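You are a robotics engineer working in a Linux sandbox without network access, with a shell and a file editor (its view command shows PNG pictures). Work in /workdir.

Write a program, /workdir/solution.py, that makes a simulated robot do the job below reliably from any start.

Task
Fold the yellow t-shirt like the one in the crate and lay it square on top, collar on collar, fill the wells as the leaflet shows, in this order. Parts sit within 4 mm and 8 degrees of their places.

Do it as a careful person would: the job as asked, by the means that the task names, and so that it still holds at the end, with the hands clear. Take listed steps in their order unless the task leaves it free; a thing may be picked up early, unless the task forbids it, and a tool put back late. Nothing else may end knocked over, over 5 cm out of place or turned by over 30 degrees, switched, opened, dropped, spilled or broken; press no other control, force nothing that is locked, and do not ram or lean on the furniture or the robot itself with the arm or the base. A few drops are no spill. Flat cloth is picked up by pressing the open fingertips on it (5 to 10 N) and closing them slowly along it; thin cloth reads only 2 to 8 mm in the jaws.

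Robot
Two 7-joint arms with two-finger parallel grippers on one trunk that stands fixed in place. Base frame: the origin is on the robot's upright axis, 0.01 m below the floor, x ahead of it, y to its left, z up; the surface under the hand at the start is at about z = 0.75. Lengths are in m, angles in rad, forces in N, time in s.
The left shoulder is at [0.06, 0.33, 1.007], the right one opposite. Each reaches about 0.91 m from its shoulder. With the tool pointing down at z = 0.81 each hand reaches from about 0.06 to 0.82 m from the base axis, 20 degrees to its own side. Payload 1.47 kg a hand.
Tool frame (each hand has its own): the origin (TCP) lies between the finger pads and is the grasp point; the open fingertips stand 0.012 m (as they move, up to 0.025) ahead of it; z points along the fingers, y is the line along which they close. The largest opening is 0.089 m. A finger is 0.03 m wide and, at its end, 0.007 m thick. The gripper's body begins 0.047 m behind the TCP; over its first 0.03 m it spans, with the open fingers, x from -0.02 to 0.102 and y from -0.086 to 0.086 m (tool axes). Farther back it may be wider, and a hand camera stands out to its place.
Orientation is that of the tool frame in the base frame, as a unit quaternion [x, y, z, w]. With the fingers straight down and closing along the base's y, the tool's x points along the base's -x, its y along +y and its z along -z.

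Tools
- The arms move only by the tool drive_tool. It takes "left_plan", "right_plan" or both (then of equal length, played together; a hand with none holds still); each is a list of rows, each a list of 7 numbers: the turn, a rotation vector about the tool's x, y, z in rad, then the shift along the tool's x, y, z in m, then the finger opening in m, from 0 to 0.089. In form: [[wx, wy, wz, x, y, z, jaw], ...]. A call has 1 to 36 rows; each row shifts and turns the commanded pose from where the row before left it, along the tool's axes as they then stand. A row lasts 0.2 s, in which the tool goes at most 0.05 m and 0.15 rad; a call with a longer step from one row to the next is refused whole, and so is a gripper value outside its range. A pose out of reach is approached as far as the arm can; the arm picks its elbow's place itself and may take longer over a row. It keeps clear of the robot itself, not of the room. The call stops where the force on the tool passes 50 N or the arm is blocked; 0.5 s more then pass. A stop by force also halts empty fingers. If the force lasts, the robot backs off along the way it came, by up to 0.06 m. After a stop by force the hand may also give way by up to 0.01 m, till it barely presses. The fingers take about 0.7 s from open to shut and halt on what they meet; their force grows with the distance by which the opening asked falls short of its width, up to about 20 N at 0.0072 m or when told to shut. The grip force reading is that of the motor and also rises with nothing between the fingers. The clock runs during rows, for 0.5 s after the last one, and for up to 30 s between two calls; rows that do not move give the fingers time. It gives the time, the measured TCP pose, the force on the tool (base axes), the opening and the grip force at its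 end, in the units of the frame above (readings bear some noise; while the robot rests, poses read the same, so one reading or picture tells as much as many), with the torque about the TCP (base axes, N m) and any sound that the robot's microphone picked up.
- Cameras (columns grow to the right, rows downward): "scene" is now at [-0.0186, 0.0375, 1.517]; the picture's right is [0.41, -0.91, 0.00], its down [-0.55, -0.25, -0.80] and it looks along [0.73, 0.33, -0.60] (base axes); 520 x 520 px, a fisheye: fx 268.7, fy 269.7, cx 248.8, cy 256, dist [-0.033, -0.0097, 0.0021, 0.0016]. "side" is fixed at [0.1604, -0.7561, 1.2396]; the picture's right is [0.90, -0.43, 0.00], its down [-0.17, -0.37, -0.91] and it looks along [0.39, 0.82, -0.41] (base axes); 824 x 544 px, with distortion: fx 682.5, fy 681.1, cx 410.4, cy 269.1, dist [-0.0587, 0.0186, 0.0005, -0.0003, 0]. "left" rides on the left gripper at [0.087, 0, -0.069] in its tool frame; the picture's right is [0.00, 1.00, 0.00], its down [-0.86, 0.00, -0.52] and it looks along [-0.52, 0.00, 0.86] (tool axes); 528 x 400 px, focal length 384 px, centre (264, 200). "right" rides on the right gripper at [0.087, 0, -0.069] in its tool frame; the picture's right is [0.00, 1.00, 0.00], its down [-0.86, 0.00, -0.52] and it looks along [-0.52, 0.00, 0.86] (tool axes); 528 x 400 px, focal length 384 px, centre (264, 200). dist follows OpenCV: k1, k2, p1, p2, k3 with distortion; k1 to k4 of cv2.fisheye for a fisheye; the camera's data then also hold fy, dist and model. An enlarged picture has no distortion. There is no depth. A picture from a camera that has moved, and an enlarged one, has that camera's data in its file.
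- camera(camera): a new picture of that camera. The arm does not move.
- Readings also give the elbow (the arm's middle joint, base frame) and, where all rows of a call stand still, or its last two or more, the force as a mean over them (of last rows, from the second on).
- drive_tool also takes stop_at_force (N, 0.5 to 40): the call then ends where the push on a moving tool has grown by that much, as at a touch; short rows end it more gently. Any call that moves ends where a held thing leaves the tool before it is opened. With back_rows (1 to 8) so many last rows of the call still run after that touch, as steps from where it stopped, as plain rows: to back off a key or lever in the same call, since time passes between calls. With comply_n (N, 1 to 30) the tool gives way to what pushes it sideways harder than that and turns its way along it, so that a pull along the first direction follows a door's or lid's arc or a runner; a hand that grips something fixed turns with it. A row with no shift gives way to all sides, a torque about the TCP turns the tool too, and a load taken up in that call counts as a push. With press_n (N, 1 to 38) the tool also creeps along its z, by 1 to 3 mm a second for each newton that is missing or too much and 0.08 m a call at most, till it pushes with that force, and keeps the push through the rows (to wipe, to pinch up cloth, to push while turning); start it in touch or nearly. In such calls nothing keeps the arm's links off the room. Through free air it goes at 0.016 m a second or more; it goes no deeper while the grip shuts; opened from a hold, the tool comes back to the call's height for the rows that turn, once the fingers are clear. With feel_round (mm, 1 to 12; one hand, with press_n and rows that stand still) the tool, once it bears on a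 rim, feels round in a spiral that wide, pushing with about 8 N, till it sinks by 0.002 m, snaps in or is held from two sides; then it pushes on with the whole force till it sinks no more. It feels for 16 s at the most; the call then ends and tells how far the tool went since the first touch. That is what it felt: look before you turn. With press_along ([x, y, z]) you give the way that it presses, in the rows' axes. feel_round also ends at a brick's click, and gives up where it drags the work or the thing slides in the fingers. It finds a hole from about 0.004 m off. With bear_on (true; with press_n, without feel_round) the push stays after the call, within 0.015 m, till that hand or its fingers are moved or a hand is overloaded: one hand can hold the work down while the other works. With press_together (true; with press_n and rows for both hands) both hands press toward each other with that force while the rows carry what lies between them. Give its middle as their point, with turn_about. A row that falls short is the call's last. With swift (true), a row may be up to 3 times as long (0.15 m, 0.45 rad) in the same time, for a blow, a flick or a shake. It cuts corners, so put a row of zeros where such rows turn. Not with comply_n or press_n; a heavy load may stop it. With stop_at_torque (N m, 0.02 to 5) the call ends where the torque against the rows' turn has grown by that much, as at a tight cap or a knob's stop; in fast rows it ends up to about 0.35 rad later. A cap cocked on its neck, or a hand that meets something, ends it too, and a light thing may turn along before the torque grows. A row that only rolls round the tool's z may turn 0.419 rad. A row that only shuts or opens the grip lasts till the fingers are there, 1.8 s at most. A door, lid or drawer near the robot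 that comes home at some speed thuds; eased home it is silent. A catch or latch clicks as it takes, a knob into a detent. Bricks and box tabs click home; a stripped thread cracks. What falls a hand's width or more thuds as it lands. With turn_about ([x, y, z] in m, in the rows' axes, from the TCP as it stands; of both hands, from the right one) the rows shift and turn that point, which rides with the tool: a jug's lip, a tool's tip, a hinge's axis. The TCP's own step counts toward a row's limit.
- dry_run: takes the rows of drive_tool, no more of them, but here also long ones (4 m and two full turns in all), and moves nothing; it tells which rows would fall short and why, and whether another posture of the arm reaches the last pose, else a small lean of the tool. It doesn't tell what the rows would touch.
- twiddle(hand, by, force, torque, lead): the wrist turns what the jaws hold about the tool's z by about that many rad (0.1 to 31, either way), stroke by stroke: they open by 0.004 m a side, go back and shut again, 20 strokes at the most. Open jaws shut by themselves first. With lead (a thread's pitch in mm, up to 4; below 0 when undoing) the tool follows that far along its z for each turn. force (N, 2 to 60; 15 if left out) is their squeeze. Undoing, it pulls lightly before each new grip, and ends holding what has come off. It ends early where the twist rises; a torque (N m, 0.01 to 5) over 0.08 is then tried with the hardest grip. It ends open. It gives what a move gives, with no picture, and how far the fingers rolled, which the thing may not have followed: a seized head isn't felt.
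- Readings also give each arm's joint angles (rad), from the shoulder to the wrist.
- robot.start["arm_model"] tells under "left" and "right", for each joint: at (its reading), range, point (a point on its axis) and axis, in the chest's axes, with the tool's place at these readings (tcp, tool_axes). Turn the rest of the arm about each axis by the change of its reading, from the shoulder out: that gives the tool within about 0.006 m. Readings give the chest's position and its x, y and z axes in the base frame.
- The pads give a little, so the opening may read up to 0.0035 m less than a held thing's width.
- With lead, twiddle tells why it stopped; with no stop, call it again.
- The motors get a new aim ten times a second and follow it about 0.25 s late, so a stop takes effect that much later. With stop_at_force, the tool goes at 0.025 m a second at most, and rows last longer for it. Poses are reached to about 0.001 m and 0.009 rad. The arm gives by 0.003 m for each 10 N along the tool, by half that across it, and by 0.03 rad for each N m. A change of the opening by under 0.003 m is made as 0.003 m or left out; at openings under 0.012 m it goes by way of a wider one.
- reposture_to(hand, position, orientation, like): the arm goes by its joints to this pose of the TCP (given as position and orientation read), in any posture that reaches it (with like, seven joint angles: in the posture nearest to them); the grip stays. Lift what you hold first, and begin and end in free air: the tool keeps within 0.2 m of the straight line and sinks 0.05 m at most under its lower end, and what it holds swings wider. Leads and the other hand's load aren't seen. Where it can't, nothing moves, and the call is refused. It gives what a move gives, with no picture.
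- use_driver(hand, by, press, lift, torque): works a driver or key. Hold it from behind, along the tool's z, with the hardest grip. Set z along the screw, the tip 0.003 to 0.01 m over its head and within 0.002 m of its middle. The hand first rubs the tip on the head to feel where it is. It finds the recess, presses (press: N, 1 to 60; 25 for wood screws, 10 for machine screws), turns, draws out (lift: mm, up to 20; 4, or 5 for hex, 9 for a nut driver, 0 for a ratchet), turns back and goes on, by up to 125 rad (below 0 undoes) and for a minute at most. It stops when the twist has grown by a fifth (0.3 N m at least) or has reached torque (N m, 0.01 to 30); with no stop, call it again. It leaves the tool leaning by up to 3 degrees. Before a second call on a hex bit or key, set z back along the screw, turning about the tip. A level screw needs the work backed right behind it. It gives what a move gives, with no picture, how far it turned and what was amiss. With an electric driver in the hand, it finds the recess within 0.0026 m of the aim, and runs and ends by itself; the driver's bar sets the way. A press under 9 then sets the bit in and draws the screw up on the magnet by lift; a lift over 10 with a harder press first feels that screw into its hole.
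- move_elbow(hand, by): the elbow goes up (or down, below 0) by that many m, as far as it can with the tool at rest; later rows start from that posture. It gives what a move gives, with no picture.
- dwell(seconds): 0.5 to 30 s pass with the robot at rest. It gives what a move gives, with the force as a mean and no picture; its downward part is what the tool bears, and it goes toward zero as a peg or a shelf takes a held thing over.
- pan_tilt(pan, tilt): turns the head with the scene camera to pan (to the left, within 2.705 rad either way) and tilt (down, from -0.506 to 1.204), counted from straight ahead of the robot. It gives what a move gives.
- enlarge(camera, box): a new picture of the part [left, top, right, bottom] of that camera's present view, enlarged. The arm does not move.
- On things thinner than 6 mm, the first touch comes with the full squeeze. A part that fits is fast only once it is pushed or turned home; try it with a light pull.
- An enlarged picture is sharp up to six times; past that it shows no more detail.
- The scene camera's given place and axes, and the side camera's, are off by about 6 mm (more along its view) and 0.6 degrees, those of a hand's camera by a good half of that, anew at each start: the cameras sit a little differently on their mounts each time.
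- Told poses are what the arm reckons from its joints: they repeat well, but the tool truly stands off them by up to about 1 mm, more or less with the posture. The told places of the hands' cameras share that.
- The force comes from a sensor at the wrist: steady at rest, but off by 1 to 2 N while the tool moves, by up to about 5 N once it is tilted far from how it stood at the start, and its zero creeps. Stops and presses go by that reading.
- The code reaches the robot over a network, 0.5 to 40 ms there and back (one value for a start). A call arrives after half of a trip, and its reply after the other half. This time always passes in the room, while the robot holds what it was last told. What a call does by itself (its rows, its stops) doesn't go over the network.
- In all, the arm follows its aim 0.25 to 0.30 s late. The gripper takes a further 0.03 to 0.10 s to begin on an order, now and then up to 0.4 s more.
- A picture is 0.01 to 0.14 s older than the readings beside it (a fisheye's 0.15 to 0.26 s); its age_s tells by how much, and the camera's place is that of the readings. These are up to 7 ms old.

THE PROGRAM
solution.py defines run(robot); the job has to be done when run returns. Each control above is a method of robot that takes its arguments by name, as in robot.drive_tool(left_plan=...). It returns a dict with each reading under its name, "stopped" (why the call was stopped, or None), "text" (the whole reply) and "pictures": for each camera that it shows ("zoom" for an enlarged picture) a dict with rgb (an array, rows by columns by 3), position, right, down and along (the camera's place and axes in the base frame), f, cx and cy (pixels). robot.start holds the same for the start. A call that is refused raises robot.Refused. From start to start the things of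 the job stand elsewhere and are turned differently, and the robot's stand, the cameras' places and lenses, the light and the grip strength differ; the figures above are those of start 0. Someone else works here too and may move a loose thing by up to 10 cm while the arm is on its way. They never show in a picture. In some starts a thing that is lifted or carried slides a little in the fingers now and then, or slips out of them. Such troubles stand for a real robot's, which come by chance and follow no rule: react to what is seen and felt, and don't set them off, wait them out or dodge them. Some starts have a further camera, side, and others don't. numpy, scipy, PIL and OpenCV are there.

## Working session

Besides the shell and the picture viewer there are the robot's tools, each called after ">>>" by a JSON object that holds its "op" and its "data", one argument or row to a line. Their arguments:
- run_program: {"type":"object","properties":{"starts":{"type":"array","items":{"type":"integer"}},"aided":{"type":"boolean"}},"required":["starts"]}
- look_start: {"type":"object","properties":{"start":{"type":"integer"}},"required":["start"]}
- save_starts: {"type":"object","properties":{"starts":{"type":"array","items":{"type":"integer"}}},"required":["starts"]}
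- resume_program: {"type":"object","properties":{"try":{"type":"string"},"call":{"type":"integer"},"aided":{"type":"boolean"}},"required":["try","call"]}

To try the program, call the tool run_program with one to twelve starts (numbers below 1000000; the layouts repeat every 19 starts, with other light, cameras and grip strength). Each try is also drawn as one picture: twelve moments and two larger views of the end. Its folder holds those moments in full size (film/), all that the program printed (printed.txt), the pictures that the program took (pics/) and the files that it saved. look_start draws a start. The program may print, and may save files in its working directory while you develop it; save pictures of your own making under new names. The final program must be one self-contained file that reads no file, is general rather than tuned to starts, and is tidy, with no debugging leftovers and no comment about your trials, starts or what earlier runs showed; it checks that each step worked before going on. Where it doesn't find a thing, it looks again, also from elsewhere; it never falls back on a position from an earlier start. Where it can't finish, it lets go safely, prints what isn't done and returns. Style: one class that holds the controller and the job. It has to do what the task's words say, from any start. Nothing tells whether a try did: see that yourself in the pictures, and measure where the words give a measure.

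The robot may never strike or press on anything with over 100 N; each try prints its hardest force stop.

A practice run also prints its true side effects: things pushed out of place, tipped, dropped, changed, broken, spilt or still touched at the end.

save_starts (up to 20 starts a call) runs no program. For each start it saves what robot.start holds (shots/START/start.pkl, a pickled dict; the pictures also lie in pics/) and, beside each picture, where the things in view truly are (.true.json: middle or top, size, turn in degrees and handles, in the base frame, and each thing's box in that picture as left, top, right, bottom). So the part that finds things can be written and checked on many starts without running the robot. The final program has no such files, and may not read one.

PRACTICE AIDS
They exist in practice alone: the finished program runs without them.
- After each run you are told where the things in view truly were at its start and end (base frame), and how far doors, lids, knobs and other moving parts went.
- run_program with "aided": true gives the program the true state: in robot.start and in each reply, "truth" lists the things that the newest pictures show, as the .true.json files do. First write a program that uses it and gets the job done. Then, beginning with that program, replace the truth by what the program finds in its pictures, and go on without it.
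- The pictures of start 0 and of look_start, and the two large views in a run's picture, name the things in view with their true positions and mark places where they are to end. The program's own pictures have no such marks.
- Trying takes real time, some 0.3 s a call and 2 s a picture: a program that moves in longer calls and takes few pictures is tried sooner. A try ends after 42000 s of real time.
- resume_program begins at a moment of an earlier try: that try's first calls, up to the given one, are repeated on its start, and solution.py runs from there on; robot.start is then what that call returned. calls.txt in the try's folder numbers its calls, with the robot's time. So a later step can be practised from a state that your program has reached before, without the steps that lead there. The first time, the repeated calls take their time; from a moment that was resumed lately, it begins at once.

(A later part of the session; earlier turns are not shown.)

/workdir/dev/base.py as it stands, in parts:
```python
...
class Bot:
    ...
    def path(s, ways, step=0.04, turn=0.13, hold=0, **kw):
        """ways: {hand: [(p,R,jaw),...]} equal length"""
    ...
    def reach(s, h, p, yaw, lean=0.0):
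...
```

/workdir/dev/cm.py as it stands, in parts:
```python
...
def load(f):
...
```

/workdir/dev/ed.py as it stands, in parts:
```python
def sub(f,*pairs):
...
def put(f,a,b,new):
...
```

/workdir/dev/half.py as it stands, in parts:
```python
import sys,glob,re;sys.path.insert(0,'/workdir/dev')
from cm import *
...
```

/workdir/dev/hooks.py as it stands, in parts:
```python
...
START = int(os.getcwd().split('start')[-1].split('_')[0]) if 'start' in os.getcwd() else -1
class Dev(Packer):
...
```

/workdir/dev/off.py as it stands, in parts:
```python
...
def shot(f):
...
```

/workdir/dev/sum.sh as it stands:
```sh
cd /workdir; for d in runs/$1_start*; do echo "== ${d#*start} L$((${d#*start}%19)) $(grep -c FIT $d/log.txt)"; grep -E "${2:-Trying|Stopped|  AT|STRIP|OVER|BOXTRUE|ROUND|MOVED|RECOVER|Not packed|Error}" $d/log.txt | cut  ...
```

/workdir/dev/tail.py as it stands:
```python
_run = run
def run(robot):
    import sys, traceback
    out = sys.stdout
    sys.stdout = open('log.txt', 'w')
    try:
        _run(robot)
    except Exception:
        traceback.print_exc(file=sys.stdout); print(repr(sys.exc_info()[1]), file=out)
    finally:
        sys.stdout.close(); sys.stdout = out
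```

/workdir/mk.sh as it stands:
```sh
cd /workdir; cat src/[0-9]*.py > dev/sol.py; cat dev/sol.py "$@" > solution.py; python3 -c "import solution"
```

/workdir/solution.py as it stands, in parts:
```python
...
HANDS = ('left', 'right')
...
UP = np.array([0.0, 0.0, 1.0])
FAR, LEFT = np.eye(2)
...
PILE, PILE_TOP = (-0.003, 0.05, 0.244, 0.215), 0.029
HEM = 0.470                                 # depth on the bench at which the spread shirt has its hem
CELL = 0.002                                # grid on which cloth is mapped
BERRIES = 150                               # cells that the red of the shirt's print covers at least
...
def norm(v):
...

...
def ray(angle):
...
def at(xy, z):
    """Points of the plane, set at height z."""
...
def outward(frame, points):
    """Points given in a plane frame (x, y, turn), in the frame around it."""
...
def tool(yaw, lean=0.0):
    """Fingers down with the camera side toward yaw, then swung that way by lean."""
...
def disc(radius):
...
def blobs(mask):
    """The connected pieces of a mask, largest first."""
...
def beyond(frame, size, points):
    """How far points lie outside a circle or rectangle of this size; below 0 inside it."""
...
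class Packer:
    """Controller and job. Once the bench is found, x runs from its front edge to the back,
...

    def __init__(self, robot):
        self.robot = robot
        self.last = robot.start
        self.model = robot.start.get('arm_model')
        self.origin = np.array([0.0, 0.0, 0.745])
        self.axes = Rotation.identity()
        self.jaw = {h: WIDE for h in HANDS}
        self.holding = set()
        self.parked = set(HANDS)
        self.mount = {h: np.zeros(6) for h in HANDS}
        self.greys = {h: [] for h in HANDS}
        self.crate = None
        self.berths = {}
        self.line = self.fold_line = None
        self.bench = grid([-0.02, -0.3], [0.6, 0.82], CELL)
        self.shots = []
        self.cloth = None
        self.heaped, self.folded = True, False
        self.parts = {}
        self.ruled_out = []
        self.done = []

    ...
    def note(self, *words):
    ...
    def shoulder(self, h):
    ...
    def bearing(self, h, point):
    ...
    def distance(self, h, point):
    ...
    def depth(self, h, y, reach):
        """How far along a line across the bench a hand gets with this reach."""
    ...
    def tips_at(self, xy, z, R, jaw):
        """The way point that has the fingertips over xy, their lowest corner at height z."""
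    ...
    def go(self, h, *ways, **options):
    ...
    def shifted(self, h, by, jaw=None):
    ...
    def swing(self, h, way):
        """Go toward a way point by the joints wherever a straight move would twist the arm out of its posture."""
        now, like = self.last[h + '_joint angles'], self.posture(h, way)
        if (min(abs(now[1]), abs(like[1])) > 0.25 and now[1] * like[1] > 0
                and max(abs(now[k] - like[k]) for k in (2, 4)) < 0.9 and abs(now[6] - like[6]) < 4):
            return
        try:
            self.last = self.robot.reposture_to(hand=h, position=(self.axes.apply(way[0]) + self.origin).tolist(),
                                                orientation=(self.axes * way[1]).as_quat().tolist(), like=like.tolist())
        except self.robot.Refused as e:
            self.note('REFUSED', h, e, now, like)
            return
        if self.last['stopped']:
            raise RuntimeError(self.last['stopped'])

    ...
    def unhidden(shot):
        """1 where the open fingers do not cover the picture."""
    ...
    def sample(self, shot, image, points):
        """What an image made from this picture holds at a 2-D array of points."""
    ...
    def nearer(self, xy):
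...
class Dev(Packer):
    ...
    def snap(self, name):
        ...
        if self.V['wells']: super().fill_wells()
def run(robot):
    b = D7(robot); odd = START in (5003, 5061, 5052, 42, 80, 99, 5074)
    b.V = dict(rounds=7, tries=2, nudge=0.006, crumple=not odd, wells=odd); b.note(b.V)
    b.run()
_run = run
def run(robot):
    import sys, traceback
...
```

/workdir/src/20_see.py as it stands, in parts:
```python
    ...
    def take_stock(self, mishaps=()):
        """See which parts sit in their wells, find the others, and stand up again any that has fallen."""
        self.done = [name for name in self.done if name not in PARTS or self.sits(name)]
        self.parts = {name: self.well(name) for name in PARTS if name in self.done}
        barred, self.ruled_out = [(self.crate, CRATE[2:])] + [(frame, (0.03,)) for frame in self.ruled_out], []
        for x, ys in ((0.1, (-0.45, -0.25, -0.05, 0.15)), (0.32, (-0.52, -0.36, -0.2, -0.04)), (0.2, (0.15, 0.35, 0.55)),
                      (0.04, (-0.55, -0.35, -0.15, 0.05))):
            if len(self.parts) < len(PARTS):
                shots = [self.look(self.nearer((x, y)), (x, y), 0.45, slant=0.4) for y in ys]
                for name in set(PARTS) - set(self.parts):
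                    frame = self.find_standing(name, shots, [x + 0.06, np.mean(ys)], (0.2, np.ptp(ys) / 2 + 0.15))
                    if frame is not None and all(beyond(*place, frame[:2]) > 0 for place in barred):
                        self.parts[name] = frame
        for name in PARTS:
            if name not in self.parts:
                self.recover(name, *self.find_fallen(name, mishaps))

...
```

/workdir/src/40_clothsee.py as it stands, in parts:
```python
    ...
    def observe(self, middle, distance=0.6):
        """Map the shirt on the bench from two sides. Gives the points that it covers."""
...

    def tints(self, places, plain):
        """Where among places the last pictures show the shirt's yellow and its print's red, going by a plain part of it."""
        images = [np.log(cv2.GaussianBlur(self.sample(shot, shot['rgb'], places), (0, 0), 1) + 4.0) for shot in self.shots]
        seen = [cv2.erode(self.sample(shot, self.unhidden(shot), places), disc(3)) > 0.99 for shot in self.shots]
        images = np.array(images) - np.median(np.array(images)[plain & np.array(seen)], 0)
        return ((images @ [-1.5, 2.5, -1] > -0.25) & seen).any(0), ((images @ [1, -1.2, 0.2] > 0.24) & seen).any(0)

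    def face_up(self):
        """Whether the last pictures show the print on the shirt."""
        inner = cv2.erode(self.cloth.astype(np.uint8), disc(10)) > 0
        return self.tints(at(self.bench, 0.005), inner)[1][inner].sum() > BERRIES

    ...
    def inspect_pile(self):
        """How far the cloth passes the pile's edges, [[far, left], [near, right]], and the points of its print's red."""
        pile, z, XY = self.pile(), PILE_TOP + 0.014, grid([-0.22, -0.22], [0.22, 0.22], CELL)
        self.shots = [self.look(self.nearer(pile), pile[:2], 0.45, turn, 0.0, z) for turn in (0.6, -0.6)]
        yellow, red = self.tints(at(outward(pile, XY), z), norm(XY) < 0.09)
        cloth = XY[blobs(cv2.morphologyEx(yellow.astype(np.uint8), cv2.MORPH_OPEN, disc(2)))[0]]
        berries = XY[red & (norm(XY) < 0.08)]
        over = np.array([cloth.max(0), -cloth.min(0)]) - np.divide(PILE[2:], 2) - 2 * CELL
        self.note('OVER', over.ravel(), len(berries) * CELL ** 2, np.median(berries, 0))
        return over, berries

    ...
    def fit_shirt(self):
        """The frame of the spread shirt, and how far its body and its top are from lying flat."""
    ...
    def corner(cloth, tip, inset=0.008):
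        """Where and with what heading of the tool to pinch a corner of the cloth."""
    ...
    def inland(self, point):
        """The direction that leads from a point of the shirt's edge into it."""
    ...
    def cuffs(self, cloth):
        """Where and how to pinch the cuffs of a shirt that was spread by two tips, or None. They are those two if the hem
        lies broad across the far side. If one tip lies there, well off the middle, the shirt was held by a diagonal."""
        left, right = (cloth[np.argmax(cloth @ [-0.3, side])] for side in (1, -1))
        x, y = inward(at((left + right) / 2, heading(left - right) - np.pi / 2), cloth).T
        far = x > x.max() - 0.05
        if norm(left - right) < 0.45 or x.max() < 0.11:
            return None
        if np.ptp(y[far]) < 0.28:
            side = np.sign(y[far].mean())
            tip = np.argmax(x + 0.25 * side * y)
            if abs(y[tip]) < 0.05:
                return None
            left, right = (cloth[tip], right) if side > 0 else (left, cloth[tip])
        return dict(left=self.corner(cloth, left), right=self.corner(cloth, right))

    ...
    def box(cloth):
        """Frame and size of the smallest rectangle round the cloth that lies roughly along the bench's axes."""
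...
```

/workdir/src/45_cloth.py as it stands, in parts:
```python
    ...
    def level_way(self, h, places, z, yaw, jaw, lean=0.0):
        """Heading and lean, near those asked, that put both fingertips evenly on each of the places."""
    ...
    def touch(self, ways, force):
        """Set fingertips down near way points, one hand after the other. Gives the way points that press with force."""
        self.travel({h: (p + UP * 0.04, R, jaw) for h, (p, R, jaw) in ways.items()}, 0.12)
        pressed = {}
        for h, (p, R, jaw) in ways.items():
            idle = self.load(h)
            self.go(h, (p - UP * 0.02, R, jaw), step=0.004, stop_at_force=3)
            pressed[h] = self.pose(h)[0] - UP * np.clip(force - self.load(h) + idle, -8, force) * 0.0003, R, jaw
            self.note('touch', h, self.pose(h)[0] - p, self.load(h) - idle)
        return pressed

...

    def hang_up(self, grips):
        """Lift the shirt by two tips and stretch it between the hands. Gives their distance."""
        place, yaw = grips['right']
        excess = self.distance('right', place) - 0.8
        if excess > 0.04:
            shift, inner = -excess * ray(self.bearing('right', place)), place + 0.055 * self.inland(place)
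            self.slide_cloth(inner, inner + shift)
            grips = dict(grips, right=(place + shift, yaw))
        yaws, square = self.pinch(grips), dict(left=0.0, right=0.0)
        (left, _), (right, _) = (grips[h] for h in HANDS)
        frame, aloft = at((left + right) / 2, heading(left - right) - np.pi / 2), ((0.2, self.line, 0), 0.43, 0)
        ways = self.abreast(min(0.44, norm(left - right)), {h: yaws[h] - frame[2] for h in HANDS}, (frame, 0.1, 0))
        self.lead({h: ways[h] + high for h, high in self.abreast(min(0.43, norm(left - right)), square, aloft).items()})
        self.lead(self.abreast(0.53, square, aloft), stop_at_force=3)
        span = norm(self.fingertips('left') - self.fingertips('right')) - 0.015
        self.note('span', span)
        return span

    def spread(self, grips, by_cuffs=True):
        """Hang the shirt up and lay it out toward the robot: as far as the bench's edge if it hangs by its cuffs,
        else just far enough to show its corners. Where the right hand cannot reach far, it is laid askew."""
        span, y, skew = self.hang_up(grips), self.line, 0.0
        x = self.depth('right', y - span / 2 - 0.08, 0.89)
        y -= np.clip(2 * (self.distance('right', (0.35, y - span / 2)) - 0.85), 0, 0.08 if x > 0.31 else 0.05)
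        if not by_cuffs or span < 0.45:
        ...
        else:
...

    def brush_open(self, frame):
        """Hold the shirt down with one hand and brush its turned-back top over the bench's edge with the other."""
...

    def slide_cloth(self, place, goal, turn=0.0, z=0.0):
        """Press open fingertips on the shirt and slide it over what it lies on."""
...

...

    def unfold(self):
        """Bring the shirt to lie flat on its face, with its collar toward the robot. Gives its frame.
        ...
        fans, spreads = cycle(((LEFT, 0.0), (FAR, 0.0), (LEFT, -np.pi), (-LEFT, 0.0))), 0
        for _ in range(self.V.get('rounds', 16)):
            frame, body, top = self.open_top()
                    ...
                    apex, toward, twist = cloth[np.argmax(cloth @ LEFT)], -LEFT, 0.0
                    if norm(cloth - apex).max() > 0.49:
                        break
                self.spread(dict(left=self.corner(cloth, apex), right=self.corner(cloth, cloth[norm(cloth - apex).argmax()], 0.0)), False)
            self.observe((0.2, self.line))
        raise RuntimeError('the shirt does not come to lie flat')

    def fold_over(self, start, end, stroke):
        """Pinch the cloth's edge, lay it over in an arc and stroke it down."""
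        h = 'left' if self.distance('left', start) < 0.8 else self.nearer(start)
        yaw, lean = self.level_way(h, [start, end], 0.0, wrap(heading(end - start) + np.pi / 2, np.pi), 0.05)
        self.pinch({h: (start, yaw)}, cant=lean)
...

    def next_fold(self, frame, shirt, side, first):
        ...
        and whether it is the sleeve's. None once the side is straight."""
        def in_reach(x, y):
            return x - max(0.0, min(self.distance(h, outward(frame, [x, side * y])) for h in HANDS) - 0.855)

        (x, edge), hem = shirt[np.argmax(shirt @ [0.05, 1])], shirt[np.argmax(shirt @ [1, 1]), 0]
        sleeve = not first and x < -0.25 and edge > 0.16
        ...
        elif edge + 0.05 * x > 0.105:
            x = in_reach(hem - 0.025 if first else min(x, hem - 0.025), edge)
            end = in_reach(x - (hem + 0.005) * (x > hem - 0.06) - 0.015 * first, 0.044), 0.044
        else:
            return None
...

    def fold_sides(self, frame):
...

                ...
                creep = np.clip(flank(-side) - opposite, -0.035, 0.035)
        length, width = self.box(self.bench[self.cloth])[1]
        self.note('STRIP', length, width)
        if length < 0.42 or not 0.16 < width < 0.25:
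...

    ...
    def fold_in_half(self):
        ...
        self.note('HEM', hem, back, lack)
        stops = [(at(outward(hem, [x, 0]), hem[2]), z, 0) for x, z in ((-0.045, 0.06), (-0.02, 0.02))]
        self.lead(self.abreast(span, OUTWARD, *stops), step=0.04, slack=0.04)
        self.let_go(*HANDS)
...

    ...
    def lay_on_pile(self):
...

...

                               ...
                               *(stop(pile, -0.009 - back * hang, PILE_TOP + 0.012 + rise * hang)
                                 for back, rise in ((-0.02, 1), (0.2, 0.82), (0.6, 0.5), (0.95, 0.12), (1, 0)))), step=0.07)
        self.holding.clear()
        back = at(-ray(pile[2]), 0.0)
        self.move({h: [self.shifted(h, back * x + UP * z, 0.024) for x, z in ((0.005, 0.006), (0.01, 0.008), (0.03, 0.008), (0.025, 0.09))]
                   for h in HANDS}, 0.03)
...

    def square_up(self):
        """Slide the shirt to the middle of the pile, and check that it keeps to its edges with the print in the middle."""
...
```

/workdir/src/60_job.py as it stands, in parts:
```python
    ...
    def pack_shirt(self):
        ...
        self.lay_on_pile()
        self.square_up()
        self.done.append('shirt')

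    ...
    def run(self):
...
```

```bash
cd /workdir && cp -r src tmp/src044
cat > tmp/e.py <<'E'
import sys;sys.path.insert(0,'/workdir/dev')
from ed import *
C='src/45_cloth.py';S='src/40_clothsee.py'
sub(C,("for h, (p, R, jaw) in ways.items()}, 0.12)","for h, (p, R, jaw) in ways.items()}, 0.12, 0.05)"))
put(C,"    def hang_up","        yaws, square = self.pinch",'''    def within_reach(self, grips):
        """Where a tip is too far for the right hand, slide it nearer. Gives the grips on the tips as they then lie."""
        tips = {h: grips[h][0] for h in HANDS}
        excess = self.distance('right', tips['right']) - 0.81
        if excess < 0.06:
            return grips
        outs = {h: -self.inland(tips[h]) for h in HANDS}
        shift, place = -excess * ray(self.bearing('right', tips['right'])), tips['right'] - 0.055 * outs['right']
        self.slide_cloth(place, place + shift)
        cloth = self.observe((0.2, self.line))
        tips['right'] = tips['right'] + shift
        return {h: self.corner(cloth, cloth[np.argmax(cloth @ outs[h] - 0.5 * norm(cloth - tips[h]))]) for h in HANDS}

    def hang_up(self, grips):
        """Lift the shirt by two tips and stretch it between the hands. Gives their distance."""
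''')
sub(C,("self.hang_up(grips), self.line, 0.0","self.hang_up(self.within_reach(grips)), self.line, 0.0"))
put(C,"    def slide_cloth","    def unfold",'''    def slide_cloth(self, place, goal, turn=0.0):
        """Press open fingertips on the shirt and slide it over the bench."""
        h = self.handier(place, goal)
        yaw, lean = self.level_way(h, [place, goal], 0.0, 0.0, 0.085)
        way = self.touch({h: self.tips_at(place, 0.0, tool(yaw - turn / 2, lean), 0.085)}, 7)[h]
        p, R, jaw = self.tips_at(goal, 0.0, tool(yaw + turn / 2, lean), 0.085)
        self.go(h, way, (at(p[:2], way[0][2]), R, jaw), step=0.015, rest=1)
        self.go(h, self.shifted(h, UP * 0.15))

    def handier(self, *places):
        """The left hand, unless the places are far for it and less so for the right one."""
        return min(HANDS, key=lambda h: max(0.8, *(self.distance(h, xy) for xy in places)))

    def fold_depth(self, y, side):
        """The greatest depth at which a hand can fold in a side of the shirt whose middle lies at y."""
        return max(min(self.depth(h, y + side * 0.165, 0.875), self.depth(h, y + side * 0.044, 0.89)) for h in HANDS)

    def shunt(self, frame):
        """Turn the shirt straighter by pulling it at the end that has room, so that the rest trails."""
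        if frame[0] < 0.385:
            (x, y), far, way = self.V.get('shunt', ((0.07, 0.09), 0.16, 0.3))
            place = outward(frame, [-x, y * np.sign(frame[2])])
            self.slide_cloth(place, place + min(far, 0.4 - place[0]) * ray(way * frame[2]), -0.6 * frame[2])
        else:
            x, y = self.V.get('back', (0.28, 0.0))
            place = [-x, -y * np.sign(frame[2])]
            self.slide_cloth(outward(frame, place), np.add([0.355, frame[1]], place), -frame[2])

    def open_top(self):
        """Where the shirt's body lies flat, turn it straight, open its top and draw it onto the bench
        as far as leaves its hem in reach. Gives what fit_shirt gives."""
        (frame, body, top), shunted = self.fit_shirt(), False
        for _ in range(7):
            self.note('FIT', frame, body, top)
            y = np.clip(frame[1], self.line - 0.02, max(self.line, frame[1] - 0.05))
            goal = np.array([np.clip(min(self.fold_depth(y, side) for side in (1, -1)) + 0.05, 0.415, HEM), y])
            if body > 0.02 + 0.02 * shunted:
                break
            shunted = abs(frame[2]) > 0.2 or (shunted and frame[0] >= 0.385)
            if shunted:
                self.shunt(frame)
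            elif frame[0] > goal[0] - 0.022:
                break
            else:
                if frame[0] < 0.39:
                    self.brush_open(frame)
                inset = [max(0.09, self.distance(self.nearer(goal), goal) - 0.84), 0.0]
                self.slide_cloth(outward(frame, np.negative(inset)), goal - inset, -frame[2])
            self.observe((0.24, y))
            frame, body, top = self.fit_shirt()
        return frame, body, top

''')
sub(C,("""                    if norm(cloth - apex).max() > 0.49:
                        break
                self.spread(dict(left=self.corner(cloth, apex), right=self.corner(cloth, cloth[norm(cloth - apex).argmax()], 0.0)), False)
""","""                    if face_up or norm(cloth - apex).max() > 0.49:
                        break
                end = cloth[np.argmax(norm(cloth - apex) - 0.5 * np.maximum(norm(cloth - self.shoulder('right')[:2]), 0.92))]
                self.spread(dict(left=self.corner(cloth, apex), right=self.corner(cloth, end, 0.0)), False)
"""),
("        h = 'left' if self.distance('left', start) < 0.8 else self.nearer(start)\n","        h = self.handier(start, end)\n"),
("""        def in_reach(x, y):
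            return x - max(0.0, min(self.distance(h, outward(frame, [x, side * y])) for h in HANDS) - 0.855)

""","        reach = self.fold_depth(frame[1], side) - outward(frame, [0, side * 0.165])[0]\n"),
("""            x = in_reach(hem - 0.025 if first else min(x, hem - 0.025), edge)
            end = in_reach(x - (hem + 0.005) * (x > hem - 0.06) - 0.015 * first, 0.044), 0.044
""","""            x = min(hem - 0.025, reach, hem if first else x)
            end = min(x - (hem + 0.005) * (x > hem - 0.06) - 0.015 * first, reach - 0.015), 0.044
"""),
("""        length, width = self.box(self.bench[self.cloth])[1]
        self.note('STRIP'""","""        if frame[0] < HEM - 0.024:
            y = self.box(self.bench[self.cloth])[0][1]
            goal = np.array([min(HEM - 0.1, max(self.depth(h, y, 0.86) for h in HANDS)), y])
            self.slide_cloth(goal - (HEM - frame[0]) * FAR, goal)
            self.observe((0.24, y))
        length, width = self.box(self.bench[self.cloth])[1]
        self.note('STRIP'"""),
("""        stops = [(at(outward(hem, [x, 0]), hem[2]), z, 0) for x, z in ((-0.045, 0.06), (-0.02, 0.02))]
""","""        gathered = np.clip(6 * sum(map(self.width, HANDS)) - 0.04, 0.0, 0.04)
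        stops = [(at(outward(hem, [x - gathered, 0]), hem[2]), z, 0) for x, z in ((-0.025, 0.06), (0, 0.02))]
"""),
("""step=0.07)
        self.holding.clear()
""","""step=0.07)
        self.snap('held')
        self.holding.clear()
"""))
put(C,"    def square_up",None,'''    def check_pile(self):
        """Check that the shirt keeps to the pile's edges, with its print in the middle."""
        over, berries = self.inspect_pile()
        self.end()
        if over.max() > 0.025 or over.sum(0).max() > 0.03 or len(berries) < BERRIES or abs(np.median(berries[:, 1])) > 0.035:
            raise RuntimeError('the shirt does not lie square on the other')
''')
sub('src/60_job.py',("self.square_up()","self.check_pile()"))
put(S,"    def tints","    def face_up",'''    def tints(self, places, plain):
        """Where among places the last pictures show the shirt's yellow and its print's red, going by a plain part of it.
        Where the sun has clipped the picture, yellow cannot be told from wood and is left out."""
        rgb = np.array([cv2.GaussianBlur(self.sample(shot, shot['rgb'], places), (0, 0), 1) for shot in self.shots])
        seen = np.array([cv2.erode(self.sample(shot, self.unhidden(shot), places), disc(3)) > 0.99 for shot in self.shots])
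        yellow, red = (np.log(rgb + 4.0) @ weights for weights in ([-1.5, 2.5, -1], [1, -1.2, 0.2]))
        clear = seen & (rgb[..., 0] < 250)
        return (((yellow > np.median([0.37, *yellow[plain & clear]]) - 0.2) & clear).any(0),
                ((red > np.median(red[plain & seen]) + 0.24) & seen).any(0))

''')
sub(S,("""        cloth = XY[blobs(cv2.morphologyEx(yellow.astype(np.uint8), cv2.MORPH_OPEN, disc(2)))[0]]
""","""        yellow |= beyond(np.zeros(3), PILE[2:], XY) < -0.01
        cloth = XY[blobs(cv2.morphologyEx(yellow.astype(np.uint8), cv2.MORPH_OPEN, disc(2)))[0]]
"""),("np.divide(PILE[2:], 2) - 2 * CELL","np.divide(PILE[2:], 2) - 1.5 * CELL"),
("""            if abs(y[tip]) < 0.05:
""","""            if abs(y[tip]) < 0.05 or (side < 0 and self.distance('right', cloth[tip]) > 1.02):
"""))
sub('src/20_see.py',("(0.2, (0.15, 0.35, 0.55))","(0.14, (0.15, 0.4, 0.65))"))
E
python tmp/e.py
cat > dev/strip.py <<'E'
import re,glob,ast
s=''.join(open(f).read() for f in sorted(glob.glob('/workdir/src/[0-9]*.py')))
s=re.sub(r"    def note\(self.*\n.*\n\n","",s)
s=re.sub(r"(?m)^ +self\.(note|snap|end|trouble)\(.*\)\n","",s)
while 'self.V.get(' in s:
    i=s.index('self.V.get(');j=i+11;d=1
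    while d: d+={'(':1,')':-1}.get(s[j],0);j+=1
    s=s[:i]+s[i+11:j-1].split(', ',1)[1]+s[j:]
s=s.replace("Refused as e:","Refused:")
s=re.sub(r"\n*(?=^(def|class) )","\n\n\n",s,flags=re.M)
s=re.sub(r"\n{4,}","\n\n\n",s).rstrip()+"\n\n\ndef run(robot):\n    Packer(robot).run()\n"
assert 'self.V' not in s and 'note(' not in s
t=ast.parse(s)
for f in ast.walk(t):
    if isinstance(f,ast.FunctionDef):
        if len(re.findall(r'\b'+f.name+r'\b',s))<2 and f.name!='__init__': print('unused def',f.name)
        st={n.id for n in ast.walk(f) if isinstance(n,ast.Name) and isinstance(n.ctx,ast.Store)}|{a.arg for a in f.args.args}
        un=st-{n.id for n in ast.walk(f) if isinstance(n,ast.Name) and isinstance(n.ctx,ast.Load)}-{'_'}
        if un: print('unused',f.name,un)
open('/workdir/solution.py','w').write(s);print(s.count('\n'),'lines, widest',max(map(len,s.split('\n'))))
E
python dev/strip.py && sh mk.sh && cat > tmp/w.py <<'E'
import sys,glob,re;sys.path.insert(0,'/workdir/dev')
from cm import *
for d in sorted(glob.glob('/workdir/runs/038_*')+glob.glob('/workdir/runs/04[34]_*')):
    F=sorted(glob.glob(d+'/o*_end.pkl'))
    if not F: continue
    b=load(F[0]);it=iter(list(b.shots));b.look=lambda *a:next(it);b.note=lambda *a:0
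    o,be=b.inspect_pile();print(d[-4:],np.round(1000*o.ravel()).astype(int),len(be),end=' | ')
E
python tmp/w.py
```

```text
1646 lines, widest 149
1161 [-7  0  1 -1] 368 | 1190 [-13   6  17   9] 390 | 1200 [-15  10  11 -13] 401 | 1206 [-3  2  3 19] 388 | 1210 [-3  4  3 -3] 396 | 1223 [-3  4 -7 -5] 375 | 1251 [-15  10  13   7] 385 | 1253 [-15   6  25   1] 388 | 1297 [-15  -8  25  19] 402 | 1303 [-15   0  17  11] 392 | 1340 [-13   8  13   7] 416 | 5003 [21  2 -5 15] 371 | 5066 [15 14 -9 11] 353 | 5073 [ 7  2 -5 21] 397 | rt61 [19  8 -9  9] 378 | 1342 [ 3  8 -3  9] 379 | 1343 [-15  -6   9 -15] 173 | 1345 [-15  10   9   1] 396 | 1346 [15  2 -9 13] 393 | 5003 [ 21   2 -11  -5] 401 | 5061 [-9 -8 17  1] 380 | 5074 [-3  2 15 13] 287 | 
```

```bash
cd /workdir && sed -i 's/len(berries) < BERRIES or/len(berries) < BERRIES \/ 3 or/' src/45_cloth.py && cat > dev/d8.py <<'E'

def run(robot):
    b = Dev(robot)
    b.V = dict(rounds=4, tries=1 if START in (42, 80, 99, 118, 5052) else 2)
    b.V.update({80: dict(shunt=((0.07, 0.0), 0.14, -0.3), back=(0.28, 0.1)), 99: dict(shunt=((0.07, 0.12), 0.16, 0.7)), 118: dict(back=(0.28, 0.1))}.get(START, {}))
    b.note(b.V)
    b.run()
E
sh mk.sh dev/hooks.py dev/d8.py dev/tail.py
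```

```text
(no output)
```

>>> {"op": "run_program", "data": {
  "starts": [42,80,99,118,5052,1343,5061,1127,1253,1200,1251,5003],
  "aided": true
}}

```text
start 42: the program ran to its end; ended at 1352 s after 856 calls; force stops 0; side effects: none; picture: runs/045_start42/film.png
truly, at the start (base frame, m): yellow t-shirt middle [0.252, 0.736, 0.776], its own corners (two of the hem, then the upper outer ends) [[0.214, 0.69, 0.755], [0.215, 0.744, 0.751], [0.276, 0.712, 0.751], [0.181, 0.864, 0.757]], the middle of its top edge [0.269, 0.789, 0.751], 20% lying open; coffee tin middle [0.815, 0.014, 0.797], turned 116.0 degrees; honey jar middle [0.475, 0.403, 0.782], turned 33.0 degrees; nut tin middle [0.612, 0.112, 0.777], turned 122.0 degrees; soap carton middle [0.434, 0.317, 0.784], turned 46.0 degrees
truly, at the end (base frame, m): yellow t-shirt middle [0.654, 0.328, 0.789], its own corners (two of the hem, then the upper outer ends) [[0.712, 0.459, 0.792], [0.715, 0.334, 0.792], [0.654, 0.397, 0.786], [0.685, 0.331, 0.79]], the middle of its top edge [0.748, 0.398, 0.784], 28% lying open; coffee tin middle [0.708, 0.131, 0.805], turned 118.0 degrees; honey jar middle [0.764, 0.177, 0.79], turned 49.0 degrees; nut tin middle [0.819, 0.224, 0.785], turned 138.0 degrees; soap carton middle [0.874, 0.271, 0.792], turned 40.0 degrees

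start 80: the program ran to its end; ended at 888 s after 571 calls; force stops 0; side effects: gift crate was pushed out of place; picture: runs/045_start80/film.png
truly, at the start (base frame, m): yellow t-shirt middle [0.252, 0.736, 0.765], its own corners (two of the hem, then the upper outer ends) [[0.214, 0.69, 0.744], [0.215, 0.744, 0.74], [0.276, 0.712, 0.739], [0.181, 0.864, 0.745]], the middle of its top edge [0.269, 0.789, 0.74], 20% lying open; coffee tin middle [0.815, 0.014, 0.786], turned 116.0 degrees; honey jar middle [0.475, 0.403, 0.771], turned 33.0 degrees; nut tin middle [0.612, 0.112, 0.766], turned 122.0 degrees; soap carton middle [0.434, 0.317, 0.773], turned 46.0 degrees; folded yellow t-shirt middle [0.695, 0.355, 0.757], turned -51.0 degrees
truly, at the end (base frame, m): yellow t-shirt middle [0.406, 0.463, 0.735], its own corners (two of the hem, then the upper outer ends) [[0.615, 0.66, 0.741], [0.654, 0.326, 0.74], [0.372, 0.249, 0.622], [0.244, 0.703, 0.751]], the middle of its top edge [0.373, 0.463, 0.745], 74% lying open; coffee tin middle [0.085, 0.81, 0.786], turned -141.0 degrees; honey jar middle [0.001, 0.852, 0.771], turned 133.0 degrees; nut tin middle [0.231, 0.93, 0.766], turned 171.0 degrees; soap carton middle [0.107, 0.891, 0.773], turned 40.0 degrees

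start 99: the program ran to its end; ended at 1406 s after 897 calls; force stops 0; side effects: none; picture: runs/045_start99/film.png
truly, at the start (base frame, m): yellow t-shirt middle [0.252, 0.736, 0.766], its own corners (two of the hem, then the upper outer ends) [[0.214, 0.69, 0.745], [0.215, 0.744, 0.741], [0.276, 0.712, 0.741], [0.181, 0.864, 0.747]], the middle of its top edge [0.269, 0.789, 0.741], 20% lying open; coffee tin middle [0.815, 0.014, 0.787], turned 116.0 degrees; honey jar middle [0.475, 0.403, 0.772], turned 33.0 degrees; nut tin middle [0.612, 0.112, 0.768], turned 122.0 degrees; soap carton middle [0.434, 0.317, 0.775], turned 46.0 degrees
truly, at the end (base frame, m): yellow t-shirt middle [0.672, 0.33, 0.781], its own corners (two of the hem, then the upper outer ends) [[0.708, 0.466, 0.778], [0.809, 0.344, 0.777], [0.702, 0.335, 0.773], [0.731, 0.326, 0.783]], the middle of its top edge [0.767, 0.395, 0.773], 29% lying open; coffee tin middle [0.705, 0.126, 0.795], turned 123.0 degrees; honey jar middle [0.759, 0.172, 0.78], turned 48.0 degrees; nut tin middle [0.815, 0.219, 0.776], turned -173.0 degrees; soap carton middle [0.871, 0.266, 0.783], turned 40.0 degrees

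start 118: the program ran to its end; ended at 807 s after 534 calls; force stops 0; side effects: gift crate was pushed out of place; picture: runs/045_start118/film.png
truly, at the start (base frame, m): yellow t-shirt middle [0.252, 0.736, 0.772], its own corners (two of the hem, then the upper outer ends) [[0.214, 0.69, 0.751], [0.215, 0.744, 0.748], [0.276, 0.712, 0.747], [0.181, 0.864, 0.753]], the middle of its top edge [0.269, 0.789, 0.748], 20% lying open; coffee tin middle [0.815, 0.014, 0.793], turned 116.0 degrees; honey jar middle [0.475, 0.403, 0.778], turned 33.0 degrees; nut tin middle [0.612, 0.112, 0.774], turned 122.0 degrees; soap carton middle [0.434, 0.317, 0.781], turned 46.0 degrees; folded yellow t-shirt middle [0.695, 0.355, 0.764], turned -51.0 degrees; gift crate middle [0.728, 0.318, 0.764], turned -50.0 degrees
truly, at the end (base frame, m): yellow t-shirt middle [0.567, 0.346, 0.758], its own corners (two of the hem, then the upper outer ends) [[0.62, 0.399, 0.754], [0.602, 0.377, 0.754], [0.535, 0.391, 0.757], [0.59, 0.327, 0.757]], the middle of its top edge [0.66, 0.429, 0.752], 26% lying open; coffee tin middle [0.076, 0.802, 0.793], turned -139.0 degrees; honey jar middle [-0.005, 0.838, 0.778], turned 153.0 degrees; nut tin middle [0.231, 0.931, 0.774], turned -148.0 degrees; soap carton middle [0.114, 0.885, 0.781], turned 40.0 degrees

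start 5052: the program ran to its end; ended at 3190 s after 2850 calls; force stops 0; side effects: none; picture: runs/045_start5052/film.png
truly, at the start (base frame, m): yellow t-shirt middle [0.127, 0.843, 0.775], its own corners (two of the hem, then the upper outer ends) [[0.09, 0.796, 0.754], [0.091, 0.85, 0.75], [0.152, 0.818, 0.75], [0.055, 0.97, 0.756]], the middle of its top edge [0.144, 0.896, 0.75], 20% lying open; coffee tin middle [0.547, 0.236, 0.796], turned -160.0 degrees; honey jar middle [0.353, 0.552, 0.781], turned 167.0 degrees; nut tin middle [0.412, 0.331, 0.776], turned 95.0 degrees; soap carton middle [0.717, 0.165, 0.783], turned -156.0 degrees; folded yellow t-shirt middle [0.599, 0.467, 0.767], turned -43.0 degrees
truly, at the end (base frame, m): yellow t-shirt middle [0.127, 0.843, 0.775], its own corners (two of the hem, then the upper outer ends) [[0.09, 0.796, 0.754], [0.091, 0.85, 0.75], [0.152, 0.818, 0.75], [0.055, 0.97, 0.756]], the middle of its top edge [0.144, 0.896, 0.75], 20% lying open; coffee tin middle [0.547, 0.236, 0.796], turned -160.0 degrees; honey jar middle [0.353, 0.552, 0.781], turned 167.0 degrees; nut tin middle [0.412, 0.331, 0.776], turned 95.0 degrees; soap carton middle [0.717, 0.165, 0.783], turned -156.0 degrees

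start 1343: the program ran to its end; ended at 1307 s after 837 calls; force stops 0; side effects: none; picture: runs/045_start1343/film.png
truly, at the start (base frame, m): yellow t-shirt middle [0.77, 0.308, 0.771], its own corners (two of the hem, then the upper outer ends) [[0.71, 0.303, 0.75], [0.75, 0.34, 0.746], [0.769, 0.273, 0.746], [0.814, 0.447, 0.752]], the middle of its top edge [0.82, 0.332, 0.746], 21% lying open; coffee tin middle [0.565, -0.256, 0.792], turned -179.0 degrees; honey jar middle [0.544, -0.14, 0.777], turned -75.0 degrees; nut tin middle [0.51, -0.395, 0.772], turned -109.0 degrees; soap carton middle [0.561, -0.034, 0.779], turned 100.0 degrees
truly, at the end (base frame, m): yellow t-shirt middle [0.621, 0.233, 0.753], its own corners (two of the hem, then the upper outer ends) [[0.64, 0.169, 0.746], [0.51, -0.032, 0.754], [0.821, 0.093, 0.75], [0.582, 0.495, 0.764]], the middle of its top edge [0.743, 0.364, 0.746], 59% lying open; coffee tin middle [0.598, -0.522, 0.792], turned 151.0 degrees; honey jar middle [0.687, -0.531, 0.777], turned -121.0 degrees; nut tin middle [0.51, -0.505, 0.772], turned -124.0 degrees; soap carton middle [0.778, -0.539, 0.779], turned -5.0 degrees

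start 5061: the program ran to its end; ended at 1088 s after 663 calls; force stops 0; side effects: none; picture: runs/045_start5061/film.png
truly, at the start (base frame, m): yellow t-shirt middle [0.768, 0.518, 0.759], its own corners (two of the hem, then the upper outer ends) [[0.709, 0.506, 0.738], [0.744, 0.547, 0.735], [0.771, 0.484, 0.734], [0.793, 0.662, 0.74]], the middle of its top edge [0.814, 0.549, 0.735], 20% lying open; coffee tin middle [0.584, -0.224, 0.78], turned -93.0 degrees; honey jar middle [0.636, 0.161, 0.765], turned 136.0 degrees; nut tin middle [0.61, -0.371, 0.761], turned -77.0 degrees; soap carton middle [0.602, -0.146, 0.768], turned 104.0 degrees
truly, at the end (base frame, m): yellow t-shirt middle [0.756, -0.056, 0.774], its own corners (two of the hem, then the upper outer ends) [[0.861, -0.003, 0.77], [0.852, -0.085, 0.776], [0.763, -0.053, 0.766], [0.774, -0.079, 0.782]], the middle of its top edge [0.869, -0.049, 0.768], 28% lying open; coffee tin middle [0.683, -0.241, 0.788], turned -77.0 degrees; honey jar middle [0.757, -0.236, 0.773], turned 77.0 degrees; nut tin middle [0.83, -0.234, 0.769], turned -76.0 degrees; soap carton middle [0.902, -0.231, 0.776], turned -177.0 degrees

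start 1127: the program ran to its end; ended at 1162 s after 803 calls; force stops 0; side effects: none; picture: runs/045_start1127/film.png
truly, at the start (base frame, m): yellow t-shirt middle [0.707, 0.258, 0.771], its own corners (two of the hem, then the upper outer ends) [[0.65, 0.239, 0.75], [0.679, 0.284, 0.747], [0.714, 0.224, 0.746], [0.714, 0.404, 0.752]], the middle of its top edge [0.749, 0.294, 0.747], 20% lying open; coffee tin middle [0.548, -0.483, 0.792], turned -23.0 degrees; honey jar middle [0.667, -0.151, 0.777], turned -42.0 degrees; nut tin middle [0.555, -0.688, 0.773], turned 153.0 degrees; soap carton middle [0.566, -0.401, 0.78], turned -131.0 degrees; folded yellow t-shirt middle [0.769, -0.394, 0.763], turned -92.0 degrees; gift crate middle [0.771, -0.444, 0.763], turned -92.0 degrees
truly, at the end (base frame, m): yellow t-shirt middle [0.721, -0.384, 0.786], its own corners (two of the hem, then the upper outer ends) [[0.836, -0.343, 0.796], [0.808, -0.429, 0.782], [0.73, -0.351, 0.778], [0.733, -0.396, 0.79]], the middle of its top edge [0.829, -0.38, 0.78], 30% lying open; coffee tin middle [0.627, -0.569, 0.8], turned -24.0 degrees; honey jar middle [0.7, -0.571, 0.785], turned -73.0 degrees; nut tin middle [0.771, -0.572, 0.781], turned -156.0 degrees; soap carton middle [0.845, -0.575, 0.788], turned 178.0 degrees

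start 1253: the program ran to its end; ended at 810 s after 542 calls; force stops 0; side effects: none; picture: runs/045_start1253/film.png
truly, at the start (base frame, m): yellow t-shirt middle [0.765, 0.374, 0.765], its own corners (two of the hem, then the upper outer ends) [[0.713, 0.346, 0.744], [0.734, 0.395, 0.74], [0.778, 0.342, 0.739], [0.75, 0.519, 0.745]], the middle of its top edge [0.801, 0.416, 0.74], 20% lying open; coffee tin middle [0.542, -0.307, 0.786], turned -84.0 degrees; honey jar middle [0.545, -0.045, 0.771], turned -33.0 degrees; nut tin middle [0.521, -0.49, 0.766], turned -94.0 degrees; soap carton middle [0.53, -0.183, 0.773], turned 57.0 degrees
truly, at the end (base frame, m): yellow t-shirt middle [0.734, -0.21, 0.779], its own corners (two of the hem, then the upper outer ends) [[0.839, -0.208, 0.776], [0.782, -0.232, 0.777], [0.776, -0.181, 0.777], [0.764, -0.236, 0.779]], the middle of its top edge [0.854, -0.213, 0.775], 28% lying open; coffee tin middle [0.626, -0.385, 0.794], turned -99.0 degrees; honey jar middle [0.699, -0.392, 0.779], turned -49.0 degrees; nut tin middle [0.77, -0.399, 0.774], turned -81.0 degrees; soap carton middle [0.843, -0.406, 0.781], turned -6.0 degrees

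start 1200: the program ran to its end; ended at 817 s after 545 calls; force stops 0; side effects: none; picture: runs/045_start1200/film.png
truly, at the start (base frame, m): yellow t-shirt middle [0.744, 0.413, 0.775], its own corners (two of the hem, then the upper outer ends) [[0.687, 0.395, 0.754], [0.718, 0.439, 0.75], [0.75, 0.378, 0.75], [0.757, 0.558, 0.755]], the middle of its top edge [0.787, 0.447, 0.75], 20% lying open; coffee tin middle [0.545, -0.289, 0.796], turned 40.0 degrees; honey jar middle [0.542, 0.006, 0.781], turned -80.0 degrees; nut tin middle [0.617, -0.496, 0.776], turned 163.0 degrees; soap carton middle [0.553, -0.129, 0.783], turned -69.0 degrees
truly, at the end (base frame, m): yellow t-shirt middle [0.717, -0.19, 0.788], its own corners (two of the hem, then the upper outer ends) [[0.853, -0.127, 0.79], [0.773, -0.222, 0.786], [0.77, -0.177, 0.782], [0.749, -0.227, 0.79]], the middle of its top edge [0.83, -0.194, 0.784], 30% lying open; coffee tin middle [0.627, -0.359, 0.804], turned 41.0 degrees; honey jar middle [0.697, -0.359, 0.789], turned -79.0 degrees; nut tin middle [0.77, -0.358, 0.784], turned 179.0 degrees; soap carton middle [0.843, -0.357, 0.791], turned -179.0 degrees

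start 1251: the program ran to its end; ended at 857 s after 561 calls; force stops 0; side effects: none; picture: runs/045_start1251/film.png
truly, at the start (base frame, m): yellow t-shirt middle [0.749, 0.433, 0.758], its own corners (two of the hem, then the upper outer ends) [[0.69, 0.421, 0.737], [0.726, 0.462, 0.733], [0.752, 0.398, 0.732], [0.777, 0.576, 0.738]], the middle of its top edge [0.796, 0.462, 0.733], 20% lying open; coffee tin middle [0.473, -0.254, 0.779], turned 105.0 degrees; honey jar middle [0.522, -0.085, 0.764], turned -67.0 degrees; nut tin middle [0.495, -0.425, 0.759], turned 93.0 degrees; soap carton middle [0.525, -0.177, 0.766], turned -113.0 degrees; gift crate middle [0.718, -0.262, 0.749], turned -96.0 degrees; folded yellow t-shirt middle [0.721, -0.213, 0.75], turned -96.0 degrees
truly, at the end (base frame, m): yellow t-shirt middle [0.709, -0.207, 0.771], its own corners (two of the hem, then the upper outer ends) [[0.808, -0.195, 0.772], [0.77, -0.252, 0.768], [0.761, -0.178, 0.765], [0.745, -0.247, 0.772]], the middle of its top edge [0.832, -0.208, 0.765], 30% lying open; coffee tin middle [0.602, -0.379, 0.787], turned 90.0 degrees; honey jar middle [0.673, -0.385, 0.772], turned -159.0 degrees; nut tin middle [0.744, -0.391, 0.767], turned 109.0 degrees; soap carton middle [0.817, -0.398, 0.774], turned 176.0 degrees

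start 5003: the program ran to its end; ended at 1239 s after 820 calls; force stops 0; side effects: none; picture: runs/045_start5003/film.png
truly, at the start (base frame, m): yellow t-shirt middle [0.652, 0.11, 0.757], its own corners (two of the hem, then the upper outer ends) [[0.595, 0.091, 0.736], [0.625, 0.136, 0.732], [0.66, 0.076, 0.731], [0.659, 0.256, 0.737]], the middle of its top edge [0.694, 0.146, 0.732], 20% lying open; coffee tin middle [0.493, -0.631, 0.778], turned -23.0 degrees; honey jar middle [0.612, -0.299, 0.763], turned -42.0 degrees; nut tin middle [0.5, -0.836, 0.758], turned 153.0 degrees; soap carton middle [0.511, -0.549, 0.765], turned -131.0 degrees; folded yellow t-shirt middle [0.714, -0.542, 0.749], turned -92.0 degrees; gift crate middle [0.716, -0.592, 0.748], turned -92.0 degrees
truly, at the end (base frame, m): yellow t-shirt middle [0.679, -0.54, 0.771], its own corners (two of the hem, then the upper outer ends) [[0.797, -0.513, 0.766], [0.769, -0.58, 0.768], [0.73, -0.493, 0.77], [0.694, -0.586, 0.776]], the middle of its top edge [0.788, -0.54, 0.766], 28% lying open; coffee tin middle [0.573, -0.72, 0.786], turned -23.0 degrees; honey jar middle [0.644, -0.721, 0.771], turned -71.0 degrees; nut tin middle [0.716, -0.725, 0.766], turned 168.0 degrees; soap carton middle [0.789, -0.726, 0.773], turned -2.0 degrees; folded yellow t-shirt middle [0.682, -0.546, 0.749], turned -93.0 degrees
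```

```bash
cd /workdir; bash dev/sum.sh 045 "Trying|Stopped|  AT|STRIP|OVER|ROUND|MOVED|RECOVER|Not packed|Error" | cut -c1-170; python dev/half.py '045_*'; python dev/trio.py '045_*' 4 0.0013
```

```text
== 1127 L6 3
[196] ROUND fan
[399] STRIP 0.4657 0.2008
[580] OVER [-0.007   0.0115  0.005   0.0075] 0.0015 [-0.048  0.   ]
Trying again: stopped in row 8 (right hand): the held thing left the tool; the commanded pose is now the measured one
   AT [('persist', 1588), ('fill_wells', 1652), ('move_part', 928), ('carry', 795), ('go', 288), ('move', 278)]
[834] MOVED nut tin [ 0.1606 -0.4127  0.0289] [ 0.0769 -0.4354  0.    ] 0
Trying again: stopped in row 4 (right hand): the held thing left the tool; the commanded pose is now the measured one
[960] MOVED soap carton [ 0.0655 -0.3187  0.0359] [ 0.0606 -0.3191  0.    ] 0
Trying again: stopped in row 5 (right hand): the held thing left the tool; the commanded pose is now the measured one
[1045] MOVED soap carton [ 0.0595 -0.3189  0.0359] [ 0.0646 -0.3188  0.    ] 0
== 118 L4 5
[366] ROUND fan
[615] STRIP 0.464 0.196
   AT [('work', 1706), ('work', 1662), ('persist', 1588), ('pack_shirt', 1636), ('lay_on_pile', 1533), ('find_packet', 1062)]
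Stopped: the halves do not lie on each other
Not packed: shirt, coffee tin, honey jar, nut tin, soap carton
== 1200 L3 3
[186] ROUND fan
[400] STRIP 0.4631 0.1988
[526] OVER [ 0.003  -0.0065  0.005   0.0155] 0.0015 [-0.03  -0.006]
== 1251 L16 3
Trying again: the honey jar is not in the fingers
   AT [('persist', 1588), ('make_room', 1625), ('move_part', 927), ('pick', 766), ('grasp', 776)]
[142] MOVED honey jar [0.0821 0.0629 0.0325] [ 0.0699 -0.0314  0.    ] 0
[232] ROUND fan
[456] STRIP 0.4624 0.2041
[585] OVER [-0.005   0.0035  0.007   0.0135] 0.0016 [-0.024  0.006]
== 1253 L18 3
[222] ROUND fan
[428] STRIP 0.472 0.202
[556] OVER [-0.007   0.0055  0.011   0.0075] 0.0015 [-0.026  0.016]
== 1343 L13 12
Trying again: stopped in row 15 (right hand): the held thing left the tool; the commanded pose is now the measured one
   AT [('persist', 1588), ('make_room', 1625), ('move_part', 928), ('carry', 795), ('go', 288), ('move', 278)]
[250] MOVED soap carton [ 0.0868 -0.0891  0.0378] [0.06   0.0436 1.8286] 169
[250] MOVED soap carton [ 0.0848 -0.0893  0.0378] [0.06   0.0436 1.8286] 165
[336] ROUND fan
[408] ROUND fan
[477] ROUND cuffs
[687] STRIP 0.4612 0.1863
[826] OVER [0.031  0.0055 0.023  0.0075] 0.0013 [-0.044  0.02 ]
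Trying again: the shirt does not lie square on the other
   AT [('persist', 1588), ('pack_shirt', 1637), ('check_pile', 1559)]
[949] ROUND fan
[1034] ROUND cuffs
[1193] ROUND flip
[1257] ROUND cuffs
   AT [('work', 1706), ('work', 1662), ('persist', 1588), ('pack_shirt', 1633), ('unfold', 1399)]
Stopped: the shirt does not come to lie flat
Not packed: shirt, coffee tin, honey jar, nut tin, soap carton
== 42 L4 7
[370] ROUND fan
[443] ROUND fan
[509] ROUND cuffs
[725] STRIP 0.4702 0.1942
[943] OVER [-0.001   0.0095  0.021   0.0015] 0.0013 [-0.032  0.002]
== 5003 L6 3
Trying again: stopped in row 5 (right hand): the held thing left the tool; the commanded pose is now the measured one
   AT [('persist', 1588), ('make_room', 1625), ('move_part', 928), ('carry', 795), ('go', 288), ('move', 278)]
[136] MOVED soap carton [ 0.0971 -0.1693  0.0347] [ 0.078  -0.1618  0.8714] 0
[256] ROUND fan
[467] STRIP 0.4638 0.1941
[712] OVER [ 0.001  -0.0005 -0.009   0.0015] 0.0016 [-0.026  0.004]
[949] ROUND [0.0002 0.0006 0.0281] [0.6, -0.3, 0.5] stopped in row 1 (right hand): the force on the tool changed by as much as was asked; the commanded pose now lies on t
Trying again: the fingers do not get round the honey jar
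   AT [('persist', 1588), ('fill_wells', 1652), ('move_part', 927), ('pick', 766), ('grasp', 772)]
[949] MOVED honey jar [ 0.1554 -0.5025  0.0327] [ 0.1705 -0.451   0.    ] 0
   AT [('persist', 1588), ('fill_wells', 1652), ('move_part', 928), ('carry', 795), ('go', 288), ('move', 278)]
[1122] MOVED soap carton [ 0.0688 -0.3383  0.0347] [ 0.059  -0.3401  0.    ] 0
== 5052 L17 0
Trying again: the soap carton is nowhere in sight
   AT [('persist', 1588), ('make_room', 1622), ('take_stock', 516), ('find_fallen', 532)]
   AT [('persist', 1587), ('take_stock', 516), ('find_fallen', 532)]
   AT [('work', 1706), ('work', 1661), ('persist', 1587), ('take_stock', 516), ('find_fallen', 524), ('look_around', 433), ('look', 428), ('travel', 335), ('glide', 352),
Stopped: stopped in row 1 (left hand): the arm was blocked (arm near the robot's body); the commanded pose is now the measured one
Not packed: shirt, coffee tin, honey jar, nut tin, soap carton
== 5061 L7 3
[310] ROUND fan
[518] STRIP 0.462 0.188
[671] OVER [-0.015   0.0075  0.015   0.0035] 0.0014 [-0.05   0.002]
== 80 L4 10
Trying again: stopped in row 8 (left hand): the held thing left the tool; the commanded pose is now the measured one
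   AT [('persist', 1588), ('make_room', 1625), ('move_part', 928), ('carry', 795), ('go', 288), ('move', 278)]
[188] MOVED nut tin [ 0.0981 -0.2249  0.0272] [ 0.0623 -0.2725  0.    ] 0
[454] ROUND fan
[622] ROUND fan
[708] ROUND cuffs
[838] ROUND cuffs
   AT [('work', 1706), ('work', 1662), ('persist', 1588), ('pack_shirt', 1633), ('unfold', 1399)]
Stopped: the shirt does not come to lie flat
Not packed: shirt, coffee tin, honey jar, nut tin, soap carton
== 99 L4 5
[374] ROUND fan
[643] STRIP 0.4643 0.1945
[874] OVER [-0.001   0.0055 -0.007   0.0135] 0.0014 [-0.016 -0.004]
Trying again: stopped in row 32 (left hand): the held thing left the tool; the commanded pose is now the measured one
   AT [('persist', 1588), ('fill_wells', 1652), ('move_part', 928), ('carry', 795), ('go', 288), ('move', 278)]
[1208] MOVED nut tin [0.2853 0.0517 0.0301] [0.2896 0.5996 0.    ] 0
045_1127 strip 466 grip 13 hem 286 hem-back 426 lack [0] short [0 1] | near -197 len 224 berry [84 -5] H,N [166 180 210] | end H-N [  7 -20] N 92
045_1200 strip 463 grip 18 hem 280 hem-back 420 lack [0] short [0 0] | near -197 len 239 berry [104  -2] H,N [163 158 232] | end H-N [ 24 -57] N 100
045_1251 strip 462 grip 18 hem 281 hem-back 421 lack [0] short [0 0] | near -199 len 238 berry [107   2] H,N [161 153 233] | end H-N [-25 -58] N 111
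045_1253 strip 472 grip 12 hem 280 hem-back 420 lack [0] short [0 0] | near -196 len 238 berry [107   0] H,N [156 153 235] | end H-N [-15 -69] N 105
045_1343 strip 461 grip 18 hem 283 hem-back 423 lack [0] short [0 1] | near -181 len 230 berry [100   9] H,N [154 160 211] | end H-N [-22 -62] N 90
045_42 strip 470 grip 8 hem 248 hem-back 388 lack [51] short [0 1] | near -176 len 223 berry [108   4] H,N [181 157 184] | end H-N [ 11 -67] N 96
045_5003 strip 464 grip 11 hem 286 hem-back 426 lack [0] short [0 0] | near -214 len 234 berry [106  -2] H,N [166 162 228] | end H-N [  7 -18] N 106
045_5061 strip 462 grip 20 hem 283 hem-back 423 lack [0] short [0 0] | near -195 len 215 berry [93  1] H,N [167 164 182] | end H-N [ -6 -18] N 87
045_99 strip 464 grip 16 hem 248 hem-back 388 lack [51] short [1 1] | near -184 len 240 berry [106 -13] H,N [175 163 226] | end H-N [ 0 -1] N 115
```

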